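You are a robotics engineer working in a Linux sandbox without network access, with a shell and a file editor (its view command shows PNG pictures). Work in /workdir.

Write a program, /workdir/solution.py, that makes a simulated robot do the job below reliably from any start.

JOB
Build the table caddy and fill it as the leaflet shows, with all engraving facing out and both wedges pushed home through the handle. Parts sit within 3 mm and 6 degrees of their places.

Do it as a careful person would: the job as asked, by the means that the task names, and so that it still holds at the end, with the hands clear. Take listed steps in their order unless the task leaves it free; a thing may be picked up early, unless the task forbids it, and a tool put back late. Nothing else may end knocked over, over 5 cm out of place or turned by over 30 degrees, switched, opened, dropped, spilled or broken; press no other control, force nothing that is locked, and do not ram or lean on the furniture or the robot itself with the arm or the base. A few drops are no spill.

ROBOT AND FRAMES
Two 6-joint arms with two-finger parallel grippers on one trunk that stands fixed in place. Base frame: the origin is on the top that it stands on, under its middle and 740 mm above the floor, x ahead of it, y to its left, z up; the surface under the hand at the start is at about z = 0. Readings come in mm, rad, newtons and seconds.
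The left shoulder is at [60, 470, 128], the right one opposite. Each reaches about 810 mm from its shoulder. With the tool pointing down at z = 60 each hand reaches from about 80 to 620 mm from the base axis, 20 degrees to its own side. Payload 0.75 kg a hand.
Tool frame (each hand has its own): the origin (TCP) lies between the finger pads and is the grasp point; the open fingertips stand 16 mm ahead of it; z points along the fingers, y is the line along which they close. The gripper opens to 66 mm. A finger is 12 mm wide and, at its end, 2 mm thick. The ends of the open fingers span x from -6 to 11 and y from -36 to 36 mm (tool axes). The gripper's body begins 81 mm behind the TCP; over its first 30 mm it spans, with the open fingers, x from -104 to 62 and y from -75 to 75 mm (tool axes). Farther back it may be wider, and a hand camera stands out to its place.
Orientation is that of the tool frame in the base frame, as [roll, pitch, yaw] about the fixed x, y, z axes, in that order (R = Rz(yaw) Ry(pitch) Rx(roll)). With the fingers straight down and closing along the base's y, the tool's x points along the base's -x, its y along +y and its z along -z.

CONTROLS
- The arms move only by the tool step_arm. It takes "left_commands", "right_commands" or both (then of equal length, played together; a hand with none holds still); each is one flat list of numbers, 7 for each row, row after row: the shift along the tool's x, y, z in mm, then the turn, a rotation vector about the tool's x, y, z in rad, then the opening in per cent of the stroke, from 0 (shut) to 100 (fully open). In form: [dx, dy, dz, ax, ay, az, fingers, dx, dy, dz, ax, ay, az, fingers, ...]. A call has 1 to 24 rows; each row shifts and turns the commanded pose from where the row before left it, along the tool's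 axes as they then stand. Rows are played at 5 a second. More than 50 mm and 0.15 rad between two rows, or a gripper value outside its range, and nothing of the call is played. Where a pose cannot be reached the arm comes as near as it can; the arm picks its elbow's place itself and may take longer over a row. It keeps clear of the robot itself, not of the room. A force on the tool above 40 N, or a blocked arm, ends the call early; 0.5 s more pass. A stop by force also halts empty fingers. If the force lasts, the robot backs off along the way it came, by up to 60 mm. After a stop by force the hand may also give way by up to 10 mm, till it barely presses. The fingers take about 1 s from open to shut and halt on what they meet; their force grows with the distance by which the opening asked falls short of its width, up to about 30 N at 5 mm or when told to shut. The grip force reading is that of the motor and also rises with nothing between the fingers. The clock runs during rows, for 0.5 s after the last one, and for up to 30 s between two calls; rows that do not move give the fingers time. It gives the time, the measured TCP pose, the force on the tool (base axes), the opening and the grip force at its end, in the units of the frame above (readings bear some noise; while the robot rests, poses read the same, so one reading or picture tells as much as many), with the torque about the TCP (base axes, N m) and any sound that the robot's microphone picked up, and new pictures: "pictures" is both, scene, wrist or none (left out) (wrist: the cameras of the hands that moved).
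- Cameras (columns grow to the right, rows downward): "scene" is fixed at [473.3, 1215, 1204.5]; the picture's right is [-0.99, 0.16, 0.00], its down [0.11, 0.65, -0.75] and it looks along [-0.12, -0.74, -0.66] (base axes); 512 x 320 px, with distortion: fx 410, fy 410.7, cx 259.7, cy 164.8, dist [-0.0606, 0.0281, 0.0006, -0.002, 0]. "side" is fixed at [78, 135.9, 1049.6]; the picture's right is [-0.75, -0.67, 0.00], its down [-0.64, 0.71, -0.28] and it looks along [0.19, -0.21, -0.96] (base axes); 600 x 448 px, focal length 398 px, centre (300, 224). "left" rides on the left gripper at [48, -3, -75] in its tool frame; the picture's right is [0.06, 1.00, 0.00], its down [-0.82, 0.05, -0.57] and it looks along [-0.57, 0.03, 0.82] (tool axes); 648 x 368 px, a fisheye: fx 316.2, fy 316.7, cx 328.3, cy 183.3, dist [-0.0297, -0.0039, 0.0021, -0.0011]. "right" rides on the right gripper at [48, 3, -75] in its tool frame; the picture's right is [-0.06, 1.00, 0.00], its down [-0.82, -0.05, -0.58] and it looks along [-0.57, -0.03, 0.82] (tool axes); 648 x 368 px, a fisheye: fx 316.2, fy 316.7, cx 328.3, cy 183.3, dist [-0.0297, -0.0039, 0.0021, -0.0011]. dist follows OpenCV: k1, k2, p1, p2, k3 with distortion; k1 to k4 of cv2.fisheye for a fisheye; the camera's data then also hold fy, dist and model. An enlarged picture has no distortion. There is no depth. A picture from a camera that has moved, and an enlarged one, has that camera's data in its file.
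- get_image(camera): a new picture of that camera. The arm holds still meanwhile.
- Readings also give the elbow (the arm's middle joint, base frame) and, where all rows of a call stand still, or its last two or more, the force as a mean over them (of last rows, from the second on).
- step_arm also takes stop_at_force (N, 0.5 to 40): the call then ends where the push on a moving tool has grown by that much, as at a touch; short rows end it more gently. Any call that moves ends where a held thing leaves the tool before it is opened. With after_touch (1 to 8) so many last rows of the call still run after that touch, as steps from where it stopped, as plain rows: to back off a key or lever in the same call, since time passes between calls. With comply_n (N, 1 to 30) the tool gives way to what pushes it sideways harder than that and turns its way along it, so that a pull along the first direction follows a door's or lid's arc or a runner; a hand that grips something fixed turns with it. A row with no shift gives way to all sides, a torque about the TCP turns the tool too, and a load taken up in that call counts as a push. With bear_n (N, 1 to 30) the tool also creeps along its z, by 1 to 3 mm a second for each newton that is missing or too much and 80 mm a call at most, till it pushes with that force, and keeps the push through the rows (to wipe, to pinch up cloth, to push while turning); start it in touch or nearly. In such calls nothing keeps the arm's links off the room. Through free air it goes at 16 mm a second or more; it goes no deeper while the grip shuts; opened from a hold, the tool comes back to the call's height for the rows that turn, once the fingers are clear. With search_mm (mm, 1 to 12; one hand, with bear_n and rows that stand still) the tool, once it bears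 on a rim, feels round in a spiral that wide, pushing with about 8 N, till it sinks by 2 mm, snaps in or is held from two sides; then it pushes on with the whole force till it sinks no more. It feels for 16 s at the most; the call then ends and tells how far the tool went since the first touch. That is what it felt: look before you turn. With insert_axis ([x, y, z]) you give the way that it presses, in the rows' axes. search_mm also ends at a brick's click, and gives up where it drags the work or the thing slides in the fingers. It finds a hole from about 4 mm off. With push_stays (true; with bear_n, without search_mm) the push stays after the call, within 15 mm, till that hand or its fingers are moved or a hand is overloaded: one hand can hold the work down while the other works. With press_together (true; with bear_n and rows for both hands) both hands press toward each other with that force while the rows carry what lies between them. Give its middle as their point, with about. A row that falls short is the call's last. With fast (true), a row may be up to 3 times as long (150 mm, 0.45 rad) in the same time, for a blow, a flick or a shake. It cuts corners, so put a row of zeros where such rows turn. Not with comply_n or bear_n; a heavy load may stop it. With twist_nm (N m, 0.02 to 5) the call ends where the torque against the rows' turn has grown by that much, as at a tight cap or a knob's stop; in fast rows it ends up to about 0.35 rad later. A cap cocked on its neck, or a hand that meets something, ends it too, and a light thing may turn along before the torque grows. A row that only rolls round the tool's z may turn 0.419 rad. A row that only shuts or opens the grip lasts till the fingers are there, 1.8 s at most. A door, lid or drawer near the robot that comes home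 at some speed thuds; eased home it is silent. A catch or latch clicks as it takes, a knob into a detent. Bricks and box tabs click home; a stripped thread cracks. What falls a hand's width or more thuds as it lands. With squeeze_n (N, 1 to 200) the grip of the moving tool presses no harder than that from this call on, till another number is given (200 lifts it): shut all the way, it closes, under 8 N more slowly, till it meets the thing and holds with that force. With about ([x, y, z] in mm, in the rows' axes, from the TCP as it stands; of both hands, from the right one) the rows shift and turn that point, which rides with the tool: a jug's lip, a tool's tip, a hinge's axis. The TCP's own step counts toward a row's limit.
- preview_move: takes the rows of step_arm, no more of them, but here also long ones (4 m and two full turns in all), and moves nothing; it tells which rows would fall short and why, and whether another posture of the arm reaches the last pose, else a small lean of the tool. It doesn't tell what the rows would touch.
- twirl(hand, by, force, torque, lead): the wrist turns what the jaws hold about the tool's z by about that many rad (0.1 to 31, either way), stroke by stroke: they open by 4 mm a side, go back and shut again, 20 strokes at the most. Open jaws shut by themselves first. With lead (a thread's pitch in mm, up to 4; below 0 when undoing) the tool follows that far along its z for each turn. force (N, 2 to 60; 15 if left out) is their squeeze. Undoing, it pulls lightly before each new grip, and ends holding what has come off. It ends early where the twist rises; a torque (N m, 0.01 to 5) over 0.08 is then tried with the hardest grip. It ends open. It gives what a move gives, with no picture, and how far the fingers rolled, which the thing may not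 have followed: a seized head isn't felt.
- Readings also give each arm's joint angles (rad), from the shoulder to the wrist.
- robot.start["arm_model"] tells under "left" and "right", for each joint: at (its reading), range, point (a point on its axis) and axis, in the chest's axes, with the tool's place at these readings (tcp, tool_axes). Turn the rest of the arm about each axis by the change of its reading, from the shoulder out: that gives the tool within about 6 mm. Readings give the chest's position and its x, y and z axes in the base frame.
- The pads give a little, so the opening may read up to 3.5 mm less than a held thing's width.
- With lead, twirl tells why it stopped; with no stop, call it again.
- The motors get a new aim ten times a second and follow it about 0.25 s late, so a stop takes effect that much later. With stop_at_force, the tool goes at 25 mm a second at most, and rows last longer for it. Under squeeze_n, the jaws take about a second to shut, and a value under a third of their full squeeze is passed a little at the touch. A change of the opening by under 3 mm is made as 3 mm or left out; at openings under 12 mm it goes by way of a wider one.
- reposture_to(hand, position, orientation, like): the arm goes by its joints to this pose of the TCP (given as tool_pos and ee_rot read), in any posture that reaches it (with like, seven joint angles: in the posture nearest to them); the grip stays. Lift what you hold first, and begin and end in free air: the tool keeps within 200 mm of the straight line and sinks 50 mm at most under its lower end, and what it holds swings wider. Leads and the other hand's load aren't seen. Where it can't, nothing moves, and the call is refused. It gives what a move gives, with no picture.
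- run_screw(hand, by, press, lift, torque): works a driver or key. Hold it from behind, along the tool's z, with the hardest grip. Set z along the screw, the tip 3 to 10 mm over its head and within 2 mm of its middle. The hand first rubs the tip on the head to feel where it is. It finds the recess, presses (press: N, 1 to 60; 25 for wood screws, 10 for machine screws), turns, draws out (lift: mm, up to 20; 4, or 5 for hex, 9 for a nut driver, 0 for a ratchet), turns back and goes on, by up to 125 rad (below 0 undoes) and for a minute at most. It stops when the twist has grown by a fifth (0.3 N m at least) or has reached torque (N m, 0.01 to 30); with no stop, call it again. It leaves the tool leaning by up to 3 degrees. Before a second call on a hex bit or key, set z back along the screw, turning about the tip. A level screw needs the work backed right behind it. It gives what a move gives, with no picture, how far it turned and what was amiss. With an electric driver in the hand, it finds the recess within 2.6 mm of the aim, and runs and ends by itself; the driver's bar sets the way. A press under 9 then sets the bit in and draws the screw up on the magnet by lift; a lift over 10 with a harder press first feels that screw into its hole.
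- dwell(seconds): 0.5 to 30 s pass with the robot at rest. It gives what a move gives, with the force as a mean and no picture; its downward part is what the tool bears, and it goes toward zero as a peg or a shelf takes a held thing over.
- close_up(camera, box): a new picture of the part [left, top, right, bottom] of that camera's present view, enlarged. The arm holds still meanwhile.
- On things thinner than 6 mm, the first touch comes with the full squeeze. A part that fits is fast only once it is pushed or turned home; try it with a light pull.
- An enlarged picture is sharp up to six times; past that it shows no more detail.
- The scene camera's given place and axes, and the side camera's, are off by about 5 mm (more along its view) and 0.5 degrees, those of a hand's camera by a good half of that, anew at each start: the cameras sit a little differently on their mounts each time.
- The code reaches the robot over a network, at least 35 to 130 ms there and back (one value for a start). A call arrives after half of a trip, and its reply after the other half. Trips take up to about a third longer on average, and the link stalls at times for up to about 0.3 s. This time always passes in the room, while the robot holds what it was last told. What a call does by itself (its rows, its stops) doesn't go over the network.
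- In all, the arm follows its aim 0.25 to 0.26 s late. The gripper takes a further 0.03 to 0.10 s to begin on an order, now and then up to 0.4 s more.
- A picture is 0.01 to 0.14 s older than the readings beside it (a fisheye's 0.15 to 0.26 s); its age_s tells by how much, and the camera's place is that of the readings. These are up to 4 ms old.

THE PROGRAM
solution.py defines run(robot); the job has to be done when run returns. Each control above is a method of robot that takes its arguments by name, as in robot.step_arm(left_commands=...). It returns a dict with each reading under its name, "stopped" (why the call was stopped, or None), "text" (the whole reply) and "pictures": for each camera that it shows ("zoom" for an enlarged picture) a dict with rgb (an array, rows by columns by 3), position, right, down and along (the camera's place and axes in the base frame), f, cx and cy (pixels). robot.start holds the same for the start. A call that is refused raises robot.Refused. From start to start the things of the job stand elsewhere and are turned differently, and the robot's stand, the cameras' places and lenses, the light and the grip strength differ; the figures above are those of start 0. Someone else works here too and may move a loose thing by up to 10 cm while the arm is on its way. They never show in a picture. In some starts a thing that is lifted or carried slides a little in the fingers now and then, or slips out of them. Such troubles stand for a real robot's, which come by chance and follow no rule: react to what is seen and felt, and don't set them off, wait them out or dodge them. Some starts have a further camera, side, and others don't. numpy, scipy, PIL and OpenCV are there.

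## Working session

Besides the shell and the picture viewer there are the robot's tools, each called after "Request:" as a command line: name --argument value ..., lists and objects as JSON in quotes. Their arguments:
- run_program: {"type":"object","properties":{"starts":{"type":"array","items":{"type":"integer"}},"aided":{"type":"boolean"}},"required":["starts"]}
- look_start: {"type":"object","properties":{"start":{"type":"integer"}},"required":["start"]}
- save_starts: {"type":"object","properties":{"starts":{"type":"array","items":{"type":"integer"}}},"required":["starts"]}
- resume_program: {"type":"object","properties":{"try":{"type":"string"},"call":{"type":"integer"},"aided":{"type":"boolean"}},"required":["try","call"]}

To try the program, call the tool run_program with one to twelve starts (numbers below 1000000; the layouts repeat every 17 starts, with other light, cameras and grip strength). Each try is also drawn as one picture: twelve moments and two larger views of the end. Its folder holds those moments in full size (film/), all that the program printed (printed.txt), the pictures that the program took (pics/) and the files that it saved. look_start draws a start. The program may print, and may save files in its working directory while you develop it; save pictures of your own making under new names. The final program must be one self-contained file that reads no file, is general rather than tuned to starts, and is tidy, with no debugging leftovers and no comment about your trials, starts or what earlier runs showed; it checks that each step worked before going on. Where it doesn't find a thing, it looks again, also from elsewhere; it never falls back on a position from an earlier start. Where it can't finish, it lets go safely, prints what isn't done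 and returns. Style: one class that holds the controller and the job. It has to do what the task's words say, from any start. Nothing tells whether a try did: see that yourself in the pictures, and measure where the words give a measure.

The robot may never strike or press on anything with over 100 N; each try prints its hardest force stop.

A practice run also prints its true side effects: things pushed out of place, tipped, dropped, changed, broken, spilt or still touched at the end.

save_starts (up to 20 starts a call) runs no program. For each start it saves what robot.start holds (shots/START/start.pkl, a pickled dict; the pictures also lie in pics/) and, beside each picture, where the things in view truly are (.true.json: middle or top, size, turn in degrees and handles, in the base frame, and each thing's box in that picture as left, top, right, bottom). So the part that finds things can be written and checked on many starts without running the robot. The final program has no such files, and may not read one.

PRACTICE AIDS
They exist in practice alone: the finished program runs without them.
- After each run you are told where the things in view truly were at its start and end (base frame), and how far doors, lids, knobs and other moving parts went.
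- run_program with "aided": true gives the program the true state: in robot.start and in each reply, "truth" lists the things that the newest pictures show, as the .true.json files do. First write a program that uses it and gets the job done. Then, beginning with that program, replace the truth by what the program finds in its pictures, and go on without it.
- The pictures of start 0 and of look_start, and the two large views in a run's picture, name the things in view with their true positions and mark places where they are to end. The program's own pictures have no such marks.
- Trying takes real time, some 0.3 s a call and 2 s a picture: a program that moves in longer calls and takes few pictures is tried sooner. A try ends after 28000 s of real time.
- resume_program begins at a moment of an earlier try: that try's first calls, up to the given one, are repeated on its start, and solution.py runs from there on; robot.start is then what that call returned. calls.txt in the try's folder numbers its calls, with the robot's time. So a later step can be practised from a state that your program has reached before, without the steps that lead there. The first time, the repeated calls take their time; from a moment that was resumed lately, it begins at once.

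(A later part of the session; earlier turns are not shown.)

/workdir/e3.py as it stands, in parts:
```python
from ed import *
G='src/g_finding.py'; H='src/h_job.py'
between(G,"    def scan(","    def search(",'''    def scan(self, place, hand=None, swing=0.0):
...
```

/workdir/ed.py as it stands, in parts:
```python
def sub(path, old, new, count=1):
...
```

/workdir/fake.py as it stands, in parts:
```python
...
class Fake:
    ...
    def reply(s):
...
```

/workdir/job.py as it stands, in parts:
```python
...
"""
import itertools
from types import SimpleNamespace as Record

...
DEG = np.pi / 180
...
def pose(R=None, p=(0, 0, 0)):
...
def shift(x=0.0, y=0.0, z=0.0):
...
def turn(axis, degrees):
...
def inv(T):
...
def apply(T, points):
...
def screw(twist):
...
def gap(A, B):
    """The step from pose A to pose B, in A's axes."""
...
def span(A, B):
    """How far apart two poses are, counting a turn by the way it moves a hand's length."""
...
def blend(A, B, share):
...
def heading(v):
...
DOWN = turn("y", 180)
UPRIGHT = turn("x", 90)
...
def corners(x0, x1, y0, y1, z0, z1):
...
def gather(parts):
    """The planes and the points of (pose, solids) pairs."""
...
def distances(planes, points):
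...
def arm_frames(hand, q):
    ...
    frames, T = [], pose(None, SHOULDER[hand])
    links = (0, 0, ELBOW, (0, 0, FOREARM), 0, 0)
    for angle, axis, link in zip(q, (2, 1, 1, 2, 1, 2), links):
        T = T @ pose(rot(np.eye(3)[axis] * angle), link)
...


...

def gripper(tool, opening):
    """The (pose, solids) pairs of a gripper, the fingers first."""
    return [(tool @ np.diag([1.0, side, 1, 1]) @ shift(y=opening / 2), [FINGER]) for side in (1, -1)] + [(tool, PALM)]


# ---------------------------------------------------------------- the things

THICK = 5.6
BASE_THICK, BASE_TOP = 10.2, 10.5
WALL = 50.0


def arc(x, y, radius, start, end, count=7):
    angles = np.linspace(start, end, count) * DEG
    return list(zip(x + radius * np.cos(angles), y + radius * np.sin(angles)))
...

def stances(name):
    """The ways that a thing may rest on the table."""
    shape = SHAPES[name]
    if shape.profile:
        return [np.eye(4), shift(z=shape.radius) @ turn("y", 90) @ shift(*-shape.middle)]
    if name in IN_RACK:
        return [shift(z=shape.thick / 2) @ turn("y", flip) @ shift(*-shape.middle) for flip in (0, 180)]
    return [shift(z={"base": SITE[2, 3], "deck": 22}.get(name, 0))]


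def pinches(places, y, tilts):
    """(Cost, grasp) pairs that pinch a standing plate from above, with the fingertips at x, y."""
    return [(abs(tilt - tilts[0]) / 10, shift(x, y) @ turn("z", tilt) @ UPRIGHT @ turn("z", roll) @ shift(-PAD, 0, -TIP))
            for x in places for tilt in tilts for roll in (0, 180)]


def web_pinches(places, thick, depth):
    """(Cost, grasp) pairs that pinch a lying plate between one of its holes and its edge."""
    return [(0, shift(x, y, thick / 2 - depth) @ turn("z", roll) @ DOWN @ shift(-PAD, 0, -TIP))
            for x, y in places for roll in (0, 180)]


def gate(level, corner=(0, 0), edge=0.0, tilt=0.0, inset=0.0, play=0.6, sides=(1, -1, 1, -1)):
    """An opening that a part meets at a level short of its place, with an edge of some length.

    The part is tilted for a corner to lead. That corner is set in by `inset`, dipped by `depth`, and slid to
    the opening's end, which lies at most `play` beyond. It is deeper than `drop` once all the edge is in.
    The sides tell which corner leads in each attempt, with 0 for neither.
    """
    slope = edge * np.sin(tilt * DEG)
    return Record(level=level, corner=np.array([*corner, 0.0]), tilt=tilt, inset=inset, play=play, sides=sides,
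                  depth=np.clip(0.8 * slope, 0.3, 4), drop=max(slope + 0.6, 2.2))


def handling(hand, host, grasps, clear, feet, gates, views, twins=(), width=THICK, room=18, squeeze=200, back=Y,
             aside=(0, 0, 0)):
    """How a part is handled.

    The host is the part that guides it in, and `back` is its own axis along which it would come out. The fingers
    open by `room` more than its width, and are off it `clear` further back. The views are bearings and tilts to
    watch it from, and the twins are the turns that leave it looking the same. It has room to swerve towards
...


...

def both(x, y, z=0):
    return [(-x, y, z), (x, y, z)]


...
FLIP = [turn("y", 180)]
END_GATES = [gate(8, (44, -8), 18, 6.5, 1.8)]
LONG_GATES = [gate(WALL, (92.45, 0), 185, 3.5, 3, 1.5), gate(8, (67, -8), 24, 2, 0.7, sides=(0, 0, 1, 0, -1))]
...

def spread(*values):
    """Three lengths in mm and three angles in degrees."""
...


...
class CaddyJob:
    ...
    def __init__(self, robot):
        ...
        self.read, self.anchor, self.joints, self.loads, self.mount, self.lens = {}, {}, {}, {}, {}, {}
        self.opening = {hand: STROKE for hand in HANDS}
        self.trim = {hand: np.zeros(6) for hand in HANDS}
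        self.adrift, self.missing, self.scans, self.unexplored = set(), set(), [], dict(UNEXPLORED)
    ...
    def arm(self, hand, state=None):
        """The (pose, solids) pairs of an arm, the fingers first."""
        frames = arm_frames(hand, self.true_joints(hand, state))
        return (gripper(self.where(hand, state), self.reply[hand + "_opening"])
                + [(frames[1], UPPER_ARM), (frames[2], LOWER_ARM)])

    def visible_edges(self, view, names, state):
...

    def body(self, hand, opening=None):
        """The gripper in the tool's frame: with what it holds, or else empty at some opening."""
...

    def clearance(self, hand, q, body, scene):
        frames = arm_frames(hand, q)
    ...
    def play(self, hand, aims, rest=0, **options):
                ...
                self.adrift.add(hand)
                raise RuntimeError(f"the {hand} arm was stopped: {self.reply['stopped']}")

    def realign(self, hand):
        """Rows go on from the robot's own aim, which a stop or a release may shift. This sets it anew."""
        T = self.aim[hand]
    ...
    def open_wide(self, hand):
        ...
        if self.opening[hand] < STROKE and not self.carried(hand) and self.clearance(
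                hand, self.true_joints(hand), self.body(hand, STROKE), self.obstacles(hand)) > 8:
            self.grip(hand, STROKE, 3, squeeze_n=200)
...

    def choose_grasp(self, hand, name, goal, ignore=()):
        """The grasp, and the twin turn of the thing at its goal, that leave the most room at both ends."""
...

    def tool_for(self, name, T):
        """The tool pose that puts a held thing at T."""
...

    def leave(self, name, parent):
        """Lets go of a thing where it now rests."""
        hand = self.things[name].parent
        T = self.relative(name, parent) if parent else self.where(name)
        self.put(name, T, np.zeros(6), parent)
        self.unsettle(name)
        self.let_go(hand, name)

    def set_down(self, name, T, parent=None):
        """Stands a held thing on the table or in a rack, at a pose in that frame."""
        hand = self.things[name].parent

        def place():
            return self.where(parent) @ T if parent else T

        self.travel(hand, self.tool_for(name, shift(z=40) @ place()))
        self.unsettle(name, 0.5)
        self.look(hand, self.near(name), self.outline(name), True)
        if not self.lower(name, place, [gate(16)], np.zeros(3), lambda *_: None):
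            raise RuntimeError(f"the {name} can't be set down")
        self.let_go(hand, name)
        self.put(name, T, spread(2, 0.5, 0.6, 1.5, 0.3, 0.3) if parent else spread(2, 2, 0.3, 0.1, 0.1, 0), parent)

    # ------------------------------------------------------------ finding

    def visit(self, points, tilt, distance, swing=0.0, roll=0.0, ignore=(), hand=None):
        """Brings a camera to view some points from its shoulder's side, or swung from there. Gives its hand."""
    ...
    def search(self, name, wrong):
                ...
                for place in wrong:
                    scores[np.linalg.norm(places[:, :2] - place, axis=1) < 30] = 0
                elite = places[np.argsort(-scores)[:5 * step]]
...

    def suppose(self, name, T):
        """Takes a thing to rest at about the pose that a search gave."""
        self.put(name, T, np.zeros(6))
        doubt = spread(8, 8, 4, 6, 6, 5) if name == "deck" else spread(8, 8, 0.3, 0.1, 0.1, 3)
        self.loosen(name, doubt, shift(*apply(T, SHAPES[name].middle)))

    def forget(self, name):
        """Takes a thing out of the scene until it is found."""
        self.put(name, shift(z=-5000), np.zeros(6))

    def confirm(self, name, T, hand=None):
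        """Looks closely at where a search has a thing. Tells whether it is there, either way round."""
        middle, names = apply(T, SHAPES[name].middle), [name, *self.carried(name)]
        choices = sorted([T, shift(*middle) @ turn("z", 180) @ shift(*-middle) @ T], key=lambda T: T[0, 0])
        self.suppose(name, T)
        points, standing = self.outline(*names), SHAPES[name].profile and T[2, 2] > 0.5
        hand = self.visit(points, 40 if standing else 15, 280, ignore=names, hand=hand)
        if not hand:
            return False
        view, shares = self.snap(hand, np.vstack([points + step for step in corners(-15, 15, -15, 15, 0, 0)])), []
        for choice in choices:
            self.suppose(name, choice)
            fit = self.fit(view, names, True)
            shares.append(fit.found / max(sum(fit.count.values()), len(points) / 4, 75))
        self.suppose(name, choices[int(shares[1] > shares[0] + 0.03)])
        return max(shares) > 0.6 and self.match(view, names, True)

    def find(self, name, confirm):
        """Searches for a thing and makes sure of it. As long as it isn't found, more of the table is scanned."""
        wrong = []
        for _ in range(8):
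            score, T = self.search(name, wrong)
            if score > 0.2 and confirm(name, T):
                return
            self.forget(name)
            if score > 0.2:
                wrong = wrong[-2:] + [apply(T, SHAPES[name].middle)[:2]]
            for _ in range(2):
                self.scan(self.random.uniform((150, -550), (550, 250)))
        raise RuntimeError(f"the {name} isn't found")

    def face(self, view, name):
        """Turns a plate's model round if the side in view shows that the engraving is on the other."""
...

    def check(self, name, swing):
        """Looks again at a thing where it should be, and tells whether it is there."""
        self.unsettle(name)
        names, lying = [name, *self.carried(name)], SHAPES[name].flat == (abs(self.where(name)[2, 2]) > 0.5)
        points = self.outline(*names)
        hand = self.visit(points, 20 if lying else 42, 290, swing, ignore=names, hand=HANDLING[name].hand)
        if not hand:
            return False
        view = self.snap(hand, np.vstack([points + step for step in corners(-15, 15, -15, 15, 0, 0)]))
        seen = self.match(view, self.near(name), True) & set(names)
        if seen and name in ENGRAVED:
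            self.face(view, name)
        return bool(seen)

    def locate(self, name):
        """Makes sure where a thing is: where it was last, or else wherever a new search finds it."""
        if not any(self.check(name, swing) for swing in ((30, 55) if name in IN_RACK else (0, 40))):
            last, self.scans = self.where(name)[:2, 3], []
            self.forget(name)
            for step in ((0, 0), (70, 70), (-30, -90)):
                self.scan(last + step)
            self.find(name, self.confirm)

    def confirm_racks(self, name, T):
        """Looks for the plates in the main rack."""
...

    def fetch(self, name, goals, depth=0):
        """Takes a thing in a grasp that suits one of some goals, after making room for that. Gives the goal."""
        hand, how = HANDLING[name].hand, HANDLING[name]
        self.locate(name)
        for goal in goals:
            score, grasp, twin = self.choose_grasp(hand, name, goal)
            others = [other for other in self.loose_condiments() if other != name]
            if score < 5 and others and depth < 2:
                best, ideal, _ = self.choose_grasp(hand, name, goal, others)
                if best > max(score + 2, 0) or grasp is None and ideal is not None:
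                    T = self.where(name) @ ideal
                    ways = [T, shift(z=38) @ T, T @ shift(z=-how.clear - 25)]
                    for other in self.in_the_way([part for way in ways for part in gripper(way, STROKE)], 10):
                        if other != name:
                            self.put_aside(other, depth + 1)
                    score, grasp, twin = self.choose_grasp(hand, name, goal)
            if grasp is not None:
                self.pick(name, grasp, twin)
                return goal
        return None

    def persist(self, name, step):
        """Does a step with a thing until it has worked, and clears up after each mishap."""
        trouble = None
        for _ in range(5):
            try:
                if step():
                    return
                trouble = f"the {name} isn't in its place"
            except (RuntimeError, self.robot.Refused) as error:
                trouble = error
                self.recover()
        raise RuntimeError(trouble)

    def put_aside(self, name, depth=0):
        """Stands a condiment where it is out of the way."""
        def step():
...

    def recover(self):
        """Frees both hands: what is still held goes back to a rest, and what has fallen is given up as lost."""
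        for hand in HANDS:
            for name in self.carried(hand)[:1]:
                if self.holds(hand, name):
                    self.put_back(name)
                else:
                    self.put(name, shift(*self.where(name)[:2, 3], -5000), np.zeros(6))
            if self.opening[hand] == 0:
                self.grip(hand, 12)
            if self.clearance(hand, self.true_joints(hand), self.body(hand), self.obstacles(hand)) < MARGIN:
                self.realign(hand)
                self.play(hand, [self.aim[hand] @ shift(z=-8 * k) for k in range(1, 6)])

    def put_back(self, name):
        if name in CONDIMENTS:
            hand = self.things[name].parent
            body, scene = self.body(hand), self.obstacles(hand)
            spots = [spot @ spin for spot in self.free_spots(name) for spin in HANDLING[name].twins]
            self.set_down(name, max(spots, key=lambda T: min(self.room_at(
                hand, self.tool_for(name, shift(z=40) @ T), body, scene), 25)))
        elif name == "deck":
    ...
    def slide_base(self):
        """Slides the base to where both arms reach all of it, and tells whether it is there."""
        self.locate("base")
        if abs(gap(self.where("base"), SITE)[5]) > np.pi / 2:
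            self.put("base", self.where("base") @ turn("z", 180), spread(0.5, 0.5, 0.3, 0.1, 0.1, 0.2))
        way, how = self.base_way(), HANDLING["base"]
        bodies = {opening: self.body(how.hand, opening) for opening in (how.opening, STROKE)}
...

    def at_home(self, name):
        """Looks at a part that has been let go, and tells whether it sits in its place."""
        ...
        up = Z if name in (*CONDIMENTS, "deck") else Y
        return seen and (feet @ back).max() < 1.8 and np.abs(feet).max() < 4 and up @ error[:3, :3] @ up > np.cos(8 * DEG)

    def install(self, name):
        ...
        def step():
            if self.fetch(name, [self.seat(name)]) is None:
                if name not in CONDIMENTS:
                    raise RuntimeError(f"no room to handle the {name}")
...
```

View /workdir/v/a.png

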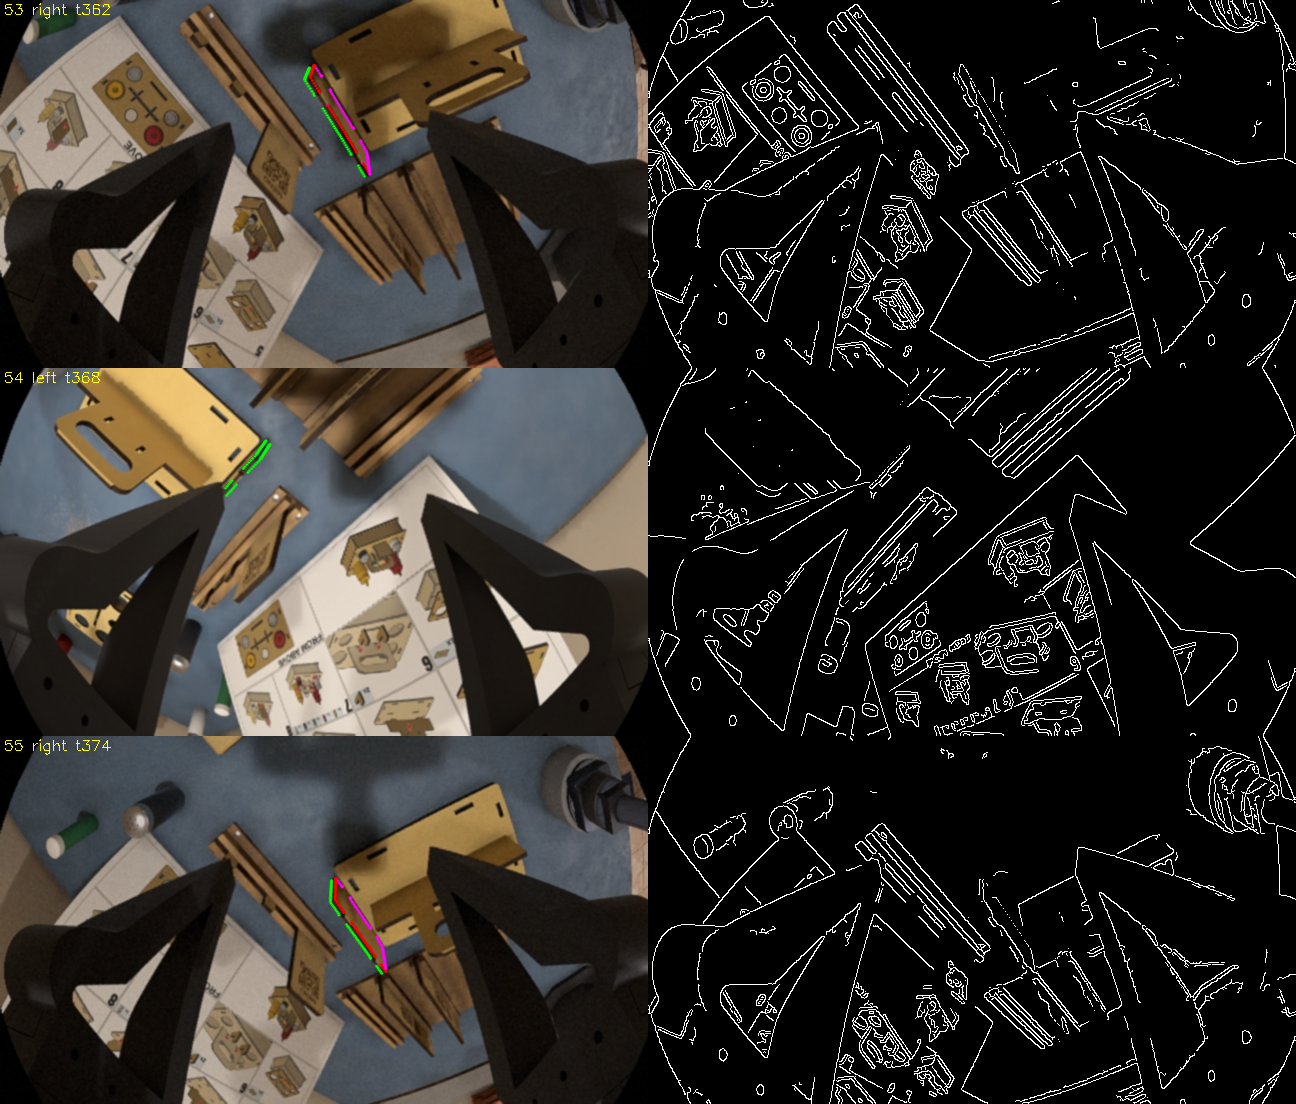

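```bash
cd /workdir && cat > e4.py <<'E'
from ed import *
G='src/g_finding.py'; H='src/h_job.py'
sub(A,"import itertools\n","import functools\nimport itertools\n")
sub(A,'''def gripper(tool, opening):
    """The (pose, solids) pairs of a gripper, the fingers first."""
    return [(tool @ np.diag([1.0, side, 1, 1]) @ shift(y=opening / 2), [FINGER]) for side in (1, -1)] + [(tool, PALM)]
''','''def gripper(tool, opening):
    """The (pose, solids) pairs of a gripper, the fingers first."""
    return [(tool @ np.diag([1.0, side, 1, 1]) @ shift(y=opening / 2), [FINGER]) for side in (1, -1)] + [(tool, PALM)]


@functools.lru_cache
def empty_gripper(opening):
    return gather(gripper(np.eye(4), opening))


def links(hand, q):
    frames = arm_frames(hand, q)
    return [(frames[1], UPPER_ARM), (frames[2], LOWER_ARM)]
''')
sub(A,"    links = (0, 0, ELBOW, (0, 0, FOREARM), 0, 0)\n    for angle, axis, link in zip(q, (2, 1, 1, 2, 1, 2), links):","    for angle, axis, link in zip(q, (2, 1, 1, 2, 1, 2), (0, 0, ELBOW, (0, 0, FOREARM), 0, 0)):")
sub(D,'''        frames = arm_frames(hand, self.true_joints(hand, state))
        return (gripper(self.where(hand, state), self.reply[hand + "_opening"])
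                + [(frames[1], UPPER_ARM), (frames[2], LOWER_ARM)])
''','''        return (gripper(self.where(hand, state), self.reply[hand + "_opening"])
                + links(hand, self.true_joints(hand, state)))
''')
sub(D,"        self.opening = {hand: STROKE for hand in HANDS}\n","        self.opening, self.grasp = {hand: STROKE for hand in HANDS}, {}\n")

between(M,"def stances(","def gate(",'''def stances(name):
    """The ways that a thing may rest on the table."""
    shape = SHAPES[name]
    if shape.profile:
        return [np.eye(4), shift(z=shape.radius) @ turn("y", 90) @ shift(*-shape.middle)]
    return [shift(z={"base": SITE[2, 3], "deck": 22}.get(name, 0))]


# ---------------------------------------------------------------- how the things are handled

def grasps(choices, clear, width=THICK, room=18, squeeze=200, press=0.0):
    """Grasps, from pairs of a cost and a tool pose in the thing's frame.

    The fingers open by `room` more than the width, and are off the thing `clear` further back. Before they shut
    they go `press` deeper, or else as far as what the thing lies on.
    """
    return [Record(cost=cost, pose=T @ shift(-PAD), clear=clear, width=width, opening=min(width + room, STROKE),
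                   squeeze=squeeze, press=press) for cost, T in choices]


def face_pinches(places, y, tilts, clear, cost=0.0):
    """Grasps of a plate's faces with the fingertips at x, y. They come from its top, or tilted from there."""
    return grasps([(cost + abs(tilt - tilts[0]) / 10,
                    shift(x, y) @ turn("z", tilt) @ UPRIGHT @ turn("z", roll) @ shift(z=-TIP))
                   for x in places for tilt in tilts for roll in (0, 180)], clear)


def rim_pinches(shape):
    """Grasps of a plate's faces from all round it."""
    depth, found = min((shape.high - shape.low).min() / 3.6, 16), []
    for point, normal in zip(shape.points[1::5], shape.normals[1::5]):
        tip = point - depth * normal
        if inside(shape, tip[:2]) > 3.5 and ((shape.points - point) @ normal).max() < 9:
            found += face_pinches(tip[:1], tip[1], heading(normal) - np.array([90, 60, 120]), depth + 14,
                                  np.linalg.norm(tip - shape.middle) / 60)
    return found


def edge_pinches(places, width, bearing=0, room=16, flips=(0, 180), leans=(0, 20, -20)):
    """Grasps of two opposite edges of a lying plate. They close along its y, turned by the bearing."""
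    return grasps([(abs(lean) / 10 + abs(x) / 60, shift(x, y) @ turn("z", bearing + roll) @ turn("x", flip)
                    @ shift(z=0.3 + abs(lean) / 10) @ turn("y", lean) @ DOWN @ shift(z=-TIP))
                   for x, y in places for flip in flips for lean in leans for roll in (0, 180)],
                  8, width, room, press=4.5)


def apart(first, second):
    """The room between two grippers that hold one thing, while either of them comes or goes."""
    return min(distances(empty_gripper(first.opening).planes, apply(
        shift(z=a) @ inv(first.pose) @ second.pose @ shift(z=-b), empty_gripper(second.opening).points)).min()
        for a, b in ((0, 0), (0, 30), (30, 0)))


''')
between(M,"def handling(","def both(",'''def handling(hand, host, choices, feet, gates, views, twins=(), back=Y, aside=(0, 0, 0), rescues=()):
    """How a part is handled: in one of some grasps, or first in one of the rescues if it has fallen.

    The host is the part that guides it in, and `back` is its own axis along which it would come out. The views
    are bearings and tilts to watch it from, and the twins are the turns that leave it looking the same. It has
    room to swerve towards `aside`, in its own frame, on its way in.
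    """
    return Record(hand=hand, host=host, grasps=choices, feet=np.array(feet, float), gates=gates, views=views,
                  twins=[np.eye(4), *twins], back=back, aside=np.array(aside), rescues=rescues)


def condiment_handling(shape, height):
    spins = [turn("z", angle) for angle in range(0, 360, 20)]
    choices = [(abs(tilt) / 10, shift(z=height) @ spin @ turn("y", tilt) @ DOWN)
               for tilt in (0, 8, -8, 16, -16, 30, -30, 45, -45, 60, -60) for spin in spins]
    choices += [(8, shift(z=height - 25) @ spin @ turn("y", tilt) @ DOWN @ shift(z=shape.radius - 21))
                for tilt in (65, -65, 80, -80, 95, -95) for spin in spins]
    return handling("right", "deck", grasps(choices, 34, 2 * shape.radius, 24, 15), [(0, 0, 0)],
                    [gate(WALL + THICK)], [(-140, 50), (-50, 50)], spins[1:], Z)


def end_wall_handling(views, aside):
    return handling("left", "base", face_pinches([-20, 20], 30, LEANS, 30), both(44, -8),
                    [gate(8, (44, -8), 18, 6.5, 1.8)], views, FLIP, aside=aside,
                    rescues=rim_pinches(END_WALL) + edge_pinches([(-52.5, 25), (0, 25), (52.5, 25)], WALL))


def long_wall_handling(views):
    gates = [gate(WALL, (92.45, 0), 185, 3.5, 3, 1.5), gate(8, (67, -8), 24, 2, 0.7, sides=(0, 0, 1, 0, -1))]
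    return handling("left", "base", face_pinches([0], 38, LEANS, 16), both(67, -8), gates, views, aside=-Z,
                    rescues=rim_pinches(LONG_WALL) + edge_pinches([(x, 25) for x in (-80, -32, 0, 32, 80)], WALL))


''')
between(M,"END_GATES = ","def spread(",'''BASE_GRASPS = grasps([(0, shift(x, y) @ turn("z", roll) @ DOWN @ shift(z=-TIP))
                      for x in (-55, 55) for y in (-63.2, 63.2) for roll in (0, 180)], 9, 7, 5.5)
HANDLING = {name: how for names, how in [
    (["base"], handling("left", None, BASE_GRASPS, both(0, 0), [], [])),
    (["handle"], handling(
        "left", "base", face_pinches([0], 105, LEANS, 24), both(67, -8), [gate(8, (67, -8), 24, 6.5, 1.8)],
        [(60, 55), (145, 55)], FLIP, rescues=rim_pinches(HANDLE) + edge_pinches([(-80, 25), (80, 25)], WALL)
        + edge_pinches([(0, 116.2)], 17.7, room=14))),
    (["first end wall"], end_wall_handling([(150, 55), (120, 50)], -Z)),
    (["second end wall"], end_wall_handling([(120, 50), (60, 55)], Z)),
    (["far long wall"], long_wall_handling([(60, 55), (145, 55)])),
    (["near long wall"], long_wall_handling([(100, 25), (150, 35)])),
    (["deck"], handling(
        "right", "handle", edge_pinches([(0, 58.2)], 15.5, 0, 12, [0], [0]), both(40, 0, -THICK / 2),
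        [gate(125 - WALL)], [(-120, 55), (-35, 55)], back=Z, rescues=rim_pinches(DECK)
        + edge_pinches([(0, 58.2), (-66, 58.3), (66, 58.3)], 15.4, 0, 12) + edge_pinches(both(66, -56)[:, :2], 19.8))),
    (WEDGES, handling(
        "left", "handle", face_pinches([-7], 23, (45, 50, 40, 55), 18), [(20, 0, 0), (0, 13, 0)], [gate(20)],
        [(175, 45), (150, 35)], back=-X, aside=Y, rescues=face_pinches([11], 6, (-90, -120, -150), 22)
        + rim_pinches(WEDGE) + edge_pinches([(13, 6)], 12) + edge_pinches([(-8, 24)], 16, 90))),
    (["plaque"], handling(
        "left", "deck", face_pinches([0], 88, LEANS, 28), both(27.5, 0),
        [gate(WALL + THICK, (27.5, 0), 55, 4, 1.8, 1.0)], [(120, 35), (165, 45)],
        rescues=rim_pinches(PLAQUE) + edge_pinches([(0, 45), (0, 20), (0, 80)], 55, 90))),
    (["salt", "pepper"], condiment_handling(SHAKER, 82)),
    (["toothpicks"], condiment_handling(DISPENSER, 82)),
    (["ketchup", "mustard"], condiment_handling(BOTTLE, 93)),
] for name in names}


''')
sub(M,"    return [(-x, y, z), (x, y, z)]","    return np.array([(-x, y, z), (x, y, z)])")

# ---- motion
between(E,"    def body(","    def clearance(",'''    def body(self, hand):
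        """The gripper in the tool's frame, with what it holds."""
        return gather(gripper(np.eye(4), self.reply[hand + "_opening"])
                      + [(self.relative(name, hand), SHAPES[name].solids) for name in self.carried(hand)])

''')
sub(E,"self.body(hand, STROKE)","empty_gripper(STROKE)")
sub(E,'''                raise RuntimeError(f"the {hand} arm was stopped: {self.reply['stopped']}")
''','''                raise RuntimeError(f"the {hand} arm was stopped: {self.reply['stopped']}")
            if any(self.carried(either) and not self.holds(either) for either in HANDS):
                raise RuntimeError("a thing has left the fingers")
''')

# ---- handling
between(F,"    def choose_grasp(","    def tool_for(",'''    def choose_grasp(self, hand, name, choices, here, goal, ignore=()):
        """The grasp, and the twin turn of the thing at its goal, that leave the most room at both ends.

        Either end may be None. Gives the room less the grasp's cost, the grasp and the twin.
        """
        how, scene, known = HANDLING[name], self.obstacles(hand, [name, *ignore], False), {}

        def room(T, grasp, leaving):
            key = (leaving, *T.round(1).ravel())
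            if key not in known:
                rise = 25 + how.gates[0].level if leaving else 38
                opening = min(grasp.width + 10, grasp.opening) if leaving else grasp.opening
                known[key] = 12
                for width, way in [(opening, shift(z=rise * share) @ T) for share in (0, 1, 0.5)] + [
                        (opening if leaving else STROKE, T @ shift(z=-grasp.clear - 25))]:
                    if known[key] > 2:
                        found = self.room_at(hand, way, empty_gripper(width), scene)
                        known[key] = min(known[key], found + grasp.press / 2)
                known[key] -= 0.1 * arm_joints(hand, T)[5] ** 2
            return known[key]

        best = (-np.inf, None, None)
        for grasp in sorted(choices, key=lambda grasp: grasp.cost):
            if 12 - grasp.cost <= best[0]:
                break
            first = 12 if here is None else room(here @ grasp.pose, grasp, False)
            for twin in how.twins if first > 2 else ():
                last = 12 if goal is None else room(goal @ inv(twin) @ grasp.pose, grasp, True)
                score = 0.9 * min(first, last) + 0.1 * max(first, last) - grasp.cost if last > 2 else -np.inf
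                if score > best[0]:
                    best = (score, grasp, twin)
        return best

    def close_on(self, hand, name, grasp):
        """Comes to a thing along the fingers, looking on the way, and shuts them on it."""
        self.grasp[hand], tolerance = grasp, min(0.15 * (grasp.opening - grasp.width), 1.5)

        def look():
            self.unsettle(name, 0.1)
            self.look(hand, self.near(name), self.outline(name), True)
            if name in self.missing:
                raise RuntimeError(f"the {name} isn't where it was")

        def hover():
            goal = self.where(name) @ grasp.pose
            return goal @ shift(z=-grasp.clear), -16 * goal[:3, 2], [(0, 0, TIP)]

        self.travel(hand, self.where(name) @ grasp.pose @ shift(z=-grasp.clear - 25), 3)
        look()
        self.grip(hand, grasp.opening)
        for _ in range(3):
            self.settle(hand, *hover(), tolerance)
            look()
            if self.miss(hand, *hover()) < 1.5 * tolerance:
                break
        self.slide(hand, self.where(name) @ grasp.pose @ shift(z=grasp.press), 8, 1)
        self.grip(hand, 0, squeeze_n=grasp.squeeze)
        if not self.holds(hand):
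            self.let_go(hand)
            raise RuntimeError(f"the fingers missed the {name}")

    def holds(self, hand):
        return -4 < self.reply[hand + "_opening"] - self.grasp[hand].width < 2.5

    def let_go(self, hand):
        """Opens the fingers and draws them back."""
        grasp = self.grasp[hand]
        self.grip(hand, min(grasp.opening, grasp.width + 10))
        self.adrift.add(hand)
        self.play(hand, [self.aim[hand] @ shift(z=-share * (grasp.clear + 28)) for share in np.arange(1, 7) / 6])
        self.open_wide(hand)

    def seize(self, hand, name, grasp, twin):
        """Shuts the fingers on a thing, which goes along with them from then on."""
        self.close_on(hand, name, grasp)
        off = gap(self.where(name) @ grasp.pose, self.where(hand)) * [1, 0, 1, 0, 1, 0]
        self.put(name, inv(grasp.pose @ screw(off)) @ twin, np.zeros(6), hand)
        self.loosen(name, spread(0.3, 0.4, 0.3, 0.7, 0.3, 0.7), self.where(hand) @ shift(z=TIP - 5))
        self.unsettle(name, 0.5)

    def pick(self, hand, name, grasp, twin):
        """Takes a thing out of its rest."""
        how, out = HANDLING[name], 38 * Z
        if self.things[name].parent == "base":
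            out = self.seat(name)[:3, :3] @ how.back * (how.gates[0].level + 20)
        self.park(OTHER[hand])
        self.seize(hand, name, grasp, twin)
        self.slide(hand, shift(*out) @ self.where(hand), 8)

    def meeting(self, name, choices):
        """One of some grasps, and a pose in the air for a held plate at which the other hand can take it so."""
        giver = self.things[name].parent
        taker, found = OTHER[giver], []
        body, held, scene = self.body(giver), self.relative(giver, name), self.obstacles(giver, other_arm=False)
        for k, R in enumerate(Rotation.from_quat(self.random.normal(size=(4000, 4))).as_matrix()):
            T = pose(R, self.random.uniform((220, -120, 220), (400, 120, 340))) @ shift(*-SHAPES[name].middle)
            grasp = choices[k % len(choices)]
            joints = [self.reach(hand, T @ tool) for hand, tool in (
                (giver, held), (taker, grasp.pose), (taker, grasp.pose @ shift(z=-grasp.clear - 35)))]
            if all(q is not None for q in joints):
                ease = min(np.min(joints - JOINT_LOW), np.min(JOINT_HIGH - joints), 0.5)
                found.append((grasp.cost / 20 - ease, k, grasp, T, joints))
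        for _, _, grasp, T, joints in sorted(found):
            arm = gather(links(giver, joints[0]))
            both_arms = Record(planes=np.vstack([scene.planes, arm.planes]), points=scene.points)
            if self.clearance(giver, joints[0], body, scene) > 35 and all(
                    self.clearance(taker, q, empty_gripper(STROKE), both_arms) > 35 for q in joints[1:]):
                return grasp, T
        raise RuntimeError(f"the hands can't pass the {name}")

    def hand_over(self, name, choices, twin):
        """Passes a held plate to the other hand, which takes it in one of some grasps."""
        giver = self.things[name].parent
        taker, (grasp, T) = OTHER[giver], self.meeting(name, choices)
        self.travel(giver, self.tool_for(name, T), 3)
        self.unsettle(name)
        self.look(giver, [name], self.outline(name), True)
        sight = T[:3, 2] * np.sign(T[:3, 2] @ (T[:3, 3] - SHOULDER[taker] - 500 * Z))
        if self.watch(taker, self.outline(name), heading(sight), min(np.arccos(-sight[2]) / DEG, 75), 240, 0, [name]):
            self.look(taker, [name], self.outline(name), True)
        self.seize(taker, name, grasp, twin)
        self.unsettle(name, 0.5)
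        self.let_go(giver)
        self.park(giver)

    def rescue(self, name, goal):
        """Takes a fallen plate as best it can, and passes it on till it is held as its goal asks. Tells if so."""
        how, here, same = HANDLING[name], self.where(name), np.eye(4)
        _, final, twin = self.choose_grasp(how.hand, name, how.grasps, None, goal)
        helps = [grasp for grasp in how.rescues if final and apart(grasp, final) > 6]
        helped, second, _ = self.choose_grasp(OTHER[how.hand], name, helps, here, None)
        alone, first, _ = self.choose_grasp(how.hand, name, how.rescues, here, None)
        if helps and alone > helped + 3:
            self.pick(how.hand, name, first, same)
            self.hand_over(name, [grasp for grasp in helps if not grasp.press and apart(grasp, first) > 6], same)
        elif second:
            self.pick(OTHER[how.hand], name, second, same)
        else:
            return False
        self.hand_over(name, [final], twin)
        return True

''')
between(F,"    def leave(",None,'''    def leave(self, name, parent):
        """Lets go of a thing where it now rests."""
        hand = self.things[name].parent
        self.put(name, self.relative(name, parent), np.zeros(6), parent)
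        self.unsettle(name)
        self.let_go(hand)

    def set_down(self, name, T, parent=None):
        """Stands a held thing on the table or in a rack, at a pose in that frame."""
        hand = self.things[name].parent

        def place():
            return self.where(parent) @ T if parent else T

        for stray in (0, 1, 1.5):
            self.travel(hand, self.tool_for(name, shift(z=40) @ place()))
            self.unsettle(name, 0.5)
            self.look(hand, self.near(name), self.outline(name), True)
            if self.lower(name, place, [gate(16, sides=(0, 0))], np.zeros(3), lambda *_: None, stray):
                doubt = spread(2, 0.5, 0.6, 1.5, 0.3, 0.3) if parent else spread(2, 2, 0.3, 0.1, 0.1, 0)
                self.put(name, T, doubt, parent)
                return self.let_go(hand)
            self.slide(hand, shift(z=25) @ self.where(hand), 6)
        raise RuntimeError(f"the {name} can't be set down")

''')

# ---- finding
between(G,"    def suppose(","    def face(",'''    def suppose(self, name, T):
        """Takes a thing to rest at about the pose that a search gave."""
        self.put(name, T, np.zeros(6))
        doubt = spread(8, 8, 4, 6, 6, 5) if name in (*IN_RACK, "deck") else spread(8, 8, 0.3, 0.1, 0.1, 3)
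        self.loosen(name, doubt * (0.4 if name in IN_RACK else 1), shift(*apply(T, SHAPES[name].middle)))

    def forget(self, name, last=np.eye(4)):
        """Takes a thing out of the scene until it is found. It is kept far below its last pose."""
        self.put(name, pose(last[:3, :3], (*last[:2, 3], -5000)), np.zeros(6))

    def study(self, name, swing, hand=None):
        """A close picture of a thing: from above if it lies, and from aslant if it stands."""
        names, lying = [name, *self.carried(name)], SHAPES[name].flat == (abs(self.where(name)[2, 2]) > 0.5)
        points = self.outline(*names)
        hand = self.visit(points, 18 if lying else 42, 285, swing, ignore=names, hand=hand)
        return hand and self.snap(hand, np.vstack([points + step for step in corners(-15, 15, -15, 15, 0, 0)]))

    def confirm(self, name, T, hand=None):
        """Looks closely at where a search has a thing. Tells whether it is there, either way round."""
        middle, names, shares = apply(T, SHAPES[name].middle), [name, *self.carried(name)], []
        choices = sorted([T, shift(*middle) @ turn("z", 180) @ shift(*-middle) @ T], key=lambda T: T[0, 0])
        self.suppose(name, T)
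        view = self.study(name, 0, hand)
        for choice in choices if view else ():
            self.suppose(name, choice)
            fit = self.fit(view, names, True)
            shares.append(fit.found / max(sum(fit.count.values()), len(self.outline(name)) / 4, 75))
        if max(shares, default=0) < 0.6:
            return False
        self.suppose(name, choices[int(shares[1] > shares[0] + 0.03)])
        return bool(self.match(view, names, True))

    def confirm_fallen(self, name, T):
        self.suppose(name, T)
        return sum(self.check(name, swing) for swing in (35, 0, -35)) > 1

    def find(self, name, confirm, last=None):
        """Searches for a thing and makes sure of it. As long as it isn't found, more of the table is scanned."""
        wrong, fallen = [], last is not None and name in (*IN_RACK, "deck")
        for _ in range(8):
            score, T = self.search_fallen(name, last, wrong) if fallen else self.search(name, wrong)
            if score > 0.1:
                if confirm(name, T):
                    return
                wrong = wrong[-2:] + [apply(T, SHAPES[name].middle)]
            self.forget(name, T if last is None else last)
            for _ in range(2):
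                self.scan_more(None if last is None else apply(last, SHAPES[name].middle))
        raise RuntimeError(f"the {name} isn't found")

''')
sub(G,"np.linalg.norm(places[:, :2] - place, axis=1) < 30","np.linalg.norm(places[:, :2] - place[:2], axis=1) < 30")
between(G,"    def check(","    def confirm_racks(",'''    def check(self, name, swing):
        """Looks again at a thing where it should be, and tells whether it is there."""
        self.unsettle(name)
        names, view = {name, *self.carried(name)}, self.study(name, swing, HANDLING[name].hand)
        view = view or self.study(name, swing, OTHER[HANDLING[name].hand])
        if not view or len(self.match(view, self.near(name), True) & names) <= len(self.missing & names):
            return False
        if name in ENGRAVED:
            self.face(view, name)
        return True

    def locate(self, name):
        """Makes sure where a thing is: where it was last, or else wherever a new search finds it."""
        last = self.where(name)
        if last[2, 3] < -100 or not any(self.check(name, swing) for swing in ((30, 55) if name in IN_RACK else (0, 40))):
            self.scans = []
            self.forget(name, last)
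            for hand, swing in itertools.product(HANDS, (-35, 35)):
                self.scan(apply(last, SHAPES[name].middle)[:2], hand, swing)
            self.find(name, self.confirm_fallen if name in (*IN_RACK, "deck") else self.confirm, last)

''')

# ---- job
between(H,"    def fetch(","    def put_aside(",'''    def fetch(self, name, goals, depth=0):
        """Takes a thing in a grasp that suits one of some goals, after making room for that. Gives the goal."""
        how = HANDLING[name]
        for goal in goals:
            task = how.hand, name, how.grasps, self.where(name), goal
            score, grasp, twin = self.choose_grasp(*task)
            others = [other for other in self.loose_condiments() if other != name]
            if score < 5 and others and depth < 2:
                best, ideal, _ = self.choose_grasp(*task, others)
                if ideal and (best > max(score + 2, 0) or not grasp):
                    T = self.where(name) @ ideal.pose
                    ways = [T, shift(z=38) @ T, T @ shift(z=-ideal.clear - 25)]
                    for other in self.in_the_way([part for way in ways for part in gripper(way, STROKE)], 10):
                        if other != name:
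                            self.put_aside(other, depth + 1)
                    score, grasp, twin = self.choose_grasp(*task)
            if grasp:
                self.pick(how.hand, name, grasp, twin)
                return goal
        return goals[0] if how.rescues and self.rescue(name, goals[0]) else None

    def persist(self, name, step):
        """Finds a thing and does a step with it until that has worked, and clears up after each mishap."""
        trouble = None
        for _ in range(6):
            try:
                self.locate(name)
                if step():
                    return
                trouble = f"the {name} isn't in its place"
            except (RuntimeError, self.robot.Refused) as error:
                trouble = error
                self.recover()
        raise RuntimeError(trouble)

''')
between(H,"    def recover(","    def put_back(",'''    def recover(self):
        """Frees both hands. What is still held goes back to a rest, and what has fallen has to be found again."""
        for hand in HANDS:
            for name in self.carried(hand):
                if self.holds(hand):
                    continue
                if "handle" in self.carried("base") and self.short_of(name, self.seat(name)) < HANDLING[name].gates[0].level:
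                    self.put(name, ON_BASE[name], np.zeros(6), "base")
                else:
                    self.forget(name, self.where(name))
        for hand in HANDS:
            for name in self.carried(hand):
                self.put_back(name)
            if self.opening[hand] == 0:
                self.realign(hand)
                self.let_go(hand)
            elif self.clearance(hand, self.true_joints(hand), self.body(hand), self.obstacles(hand)) < MARGIN:
                self.realign(hand)
                self.play(hand, [self.aim[hand] @ shift(z=-8 * k) for k in range(1, 6)])

''')
sub(H,'''        self.locate("base")
        if abs(gap''','''        if abs(gap''')
between(H,'''        way, how = self.base_way(), HANDLING["base"]''',"    def at_home(",'''        way, hand = self.base_way(), HANDLING["base"].hand
        scene = self.obstacles(hand, ["base", *CONDIMENTS], False)
        rooms = [min(self.room_at(hand, T @ grasp.pose @ shift(z=-back), empty_gripper(grasp.opening), scene)
                     for T in way for back in (8, 34)) for grasp in BASE_GRASPS]
        grasp = BASE_GRASPS[np.argmax(rooms)]
        swept = [part for T in way for part in [(T, BASE.solids), *gripper(T @ grasp.pose, STROKE)]]
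        for name in self.in_the_way(swept + [(SITE, [WORK_SPACE])], 20):
            self.put_aside(name)
        if span(self.where("base"), SITE) < 18:
            return True
        if max(rooms) < 0:
            raise RuntimeError("no room to slide the base")
        self.park(OTHER[hand])
        self.close_on(hand, "base", grasp)
        hold = self.relative(hand, "base")
        self.slide(hand, shift(z=4) @ self.where(hand), 4)
        self.play(hand, [arm_frames(hand, self.trimmed(hand, shift(z=4) @ T @ hold))[-1] for T in way[1:]], 2)
        self.play(hand, [blend(self.aim[hand], shift(z=3) @ self.read[hand], 0.7)], 1)
        T = self.where(hand) @ inv(hold)
        self.suppose("base", shift(*T[:2, 3], SITE[2, 3]) @ turn("z", heading(T[:3, 0])))
        self.let_go(hand)
        return False

''')
sub(H,'''        return seen and (feet @ back).max() < 1.8 and np.abs(feet).max() < 4 and up @ error[:3, :3] @ up > np.cos(8 * DEG)
''','''        return (seen and (feet @ back).max() < (4 if name in CONDIMENTS else 1.8) and np.abs(feet).max() < 4.5
                and up @ error[:3, :3] @ up > np.cos(8 * DEG))
''')
sub(H,'''            if self.fetch(name, [self.seat(name)]) is None:
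                if name not in''','''            if self.things[name].parent == "base" and self.at_home(name):
                return True
            self.locate("base")
            if self.fetch(name, [self.seat(name)]) is None:
                if name not in''')
E
python3 e4.py && python3 build.py && time python3 -c "
from job import *
for n,h in HANDLING.items(): print(n,len(h.grasps),len(h.rescues), [sum(apart(g,f)>6 for g in h.rescues if g.press) for f in h.grasps[:2]], [sum(apart(g,f)>6 for g in h.rescues if not g.press) for f in h.grasps[:2]])
"; cat fake.py | head -70
```

```text
base 8 0 [0, 0] [0, 0]
handle 18 162 [np.int64(24), np.int64(24)] [np.int64(119), np.int64(119)]
first end wall 36 150 [np.int64(8), np.int64(8)] [np.int64(72), np.int64(70)]
second end wall 36 150 [np.int64(8), np.int64(8)] [np.int64(72), np.int64(70)]
far long wall 18 252 [np.int64(24), np.int64(24)] [np.int64(106), np.int64(105)]
near long wall 18 252 [np.int64(24), np.int64(24)] [np.int64(106), np.int64(105)]
deck 2 294 [np.int64(28), np.int64(28)] [np.int64(197), np.int64(198)]
second wedge 8 66 [np.int64(4), np.int64(4)] [np.int64(24), np.int64(24)]
first wedge 8 66 [np.int64(4), np.int64(4)] [np.int64(24), np.int64(24)]
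plaque 18 174 [np.int64(32), np.int64(32)] [np.int64(65), np.int64(67)]
salt 306 0 [0, 0] [0, 0]
pepper 306 0 [0, 0] [0, 0]
toothpicks 306 0 [0, 0] [0, 0]
ketchup 306 0 [0, 0] [0, 0]
mustard 306 0 [0, 0] [0, 0]
# a kinematic stand-in for the robot, to catch plain errors before a try: ideal arm, blank pictures
import pickle,numpy as np
from job import *
class Fake:
    class Refused(Exception): pass
    def __init__(s,n):
        s.start=pickle.load(open(f'/workdir/shots/{n}/start.pkl','rb')); s.r={k:v for k,v in s.start.items() if k!='pictures'}
        s.T={h:pose(Rotation.from_euler('xyz',s.r[h+'_ee_rot']).as_matrix(),s.r[h+'_tool_pos']) for h in HANDS}
        s.mount={h:inv(s.T[h])@camera_pose(s.start['pictures'][h]) for h in HANDS}
    def reply(s):
        r=dict(s.r,stopped=None,text='')
        for h in HANDS: r[h+'_tool_pos']=s.T[h][:3,3].copy(); r[h+'_ee_rot']=Rotation.from_matrix(s.T[h][:3,:3]).as_euler('xyz')
        return r
    def step_arm(s,**k):
        for h in HANDS:
            for row in np.reshape(k.get(h+'_commands',[]),(-1,7)):
                s.T[h]=s.T[h]@pose(rot(row[3:6]),row[:3]); s.r[h+'_opening']=row[6]*.66; s.r['time']+=.2
        return s.reply()
    def reposture_to(s,**k): return s.reply()
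    def get_image(s,camera):
        C=s.T[camera]@s.mount[camera]
        return {'pictures':{camera:dict(s.start['pictures'][camera],position=C[:3,3],right=C[:3,0],down=C[:3,1],along=C[:3,2])}}
    def close_up(s,camera,box): return {'pictures':{'zoom':s.get_image(camera)['pictures'][camera]}}
real	0m2.118s
user	0m2.061s
sys	0m0.116s
```

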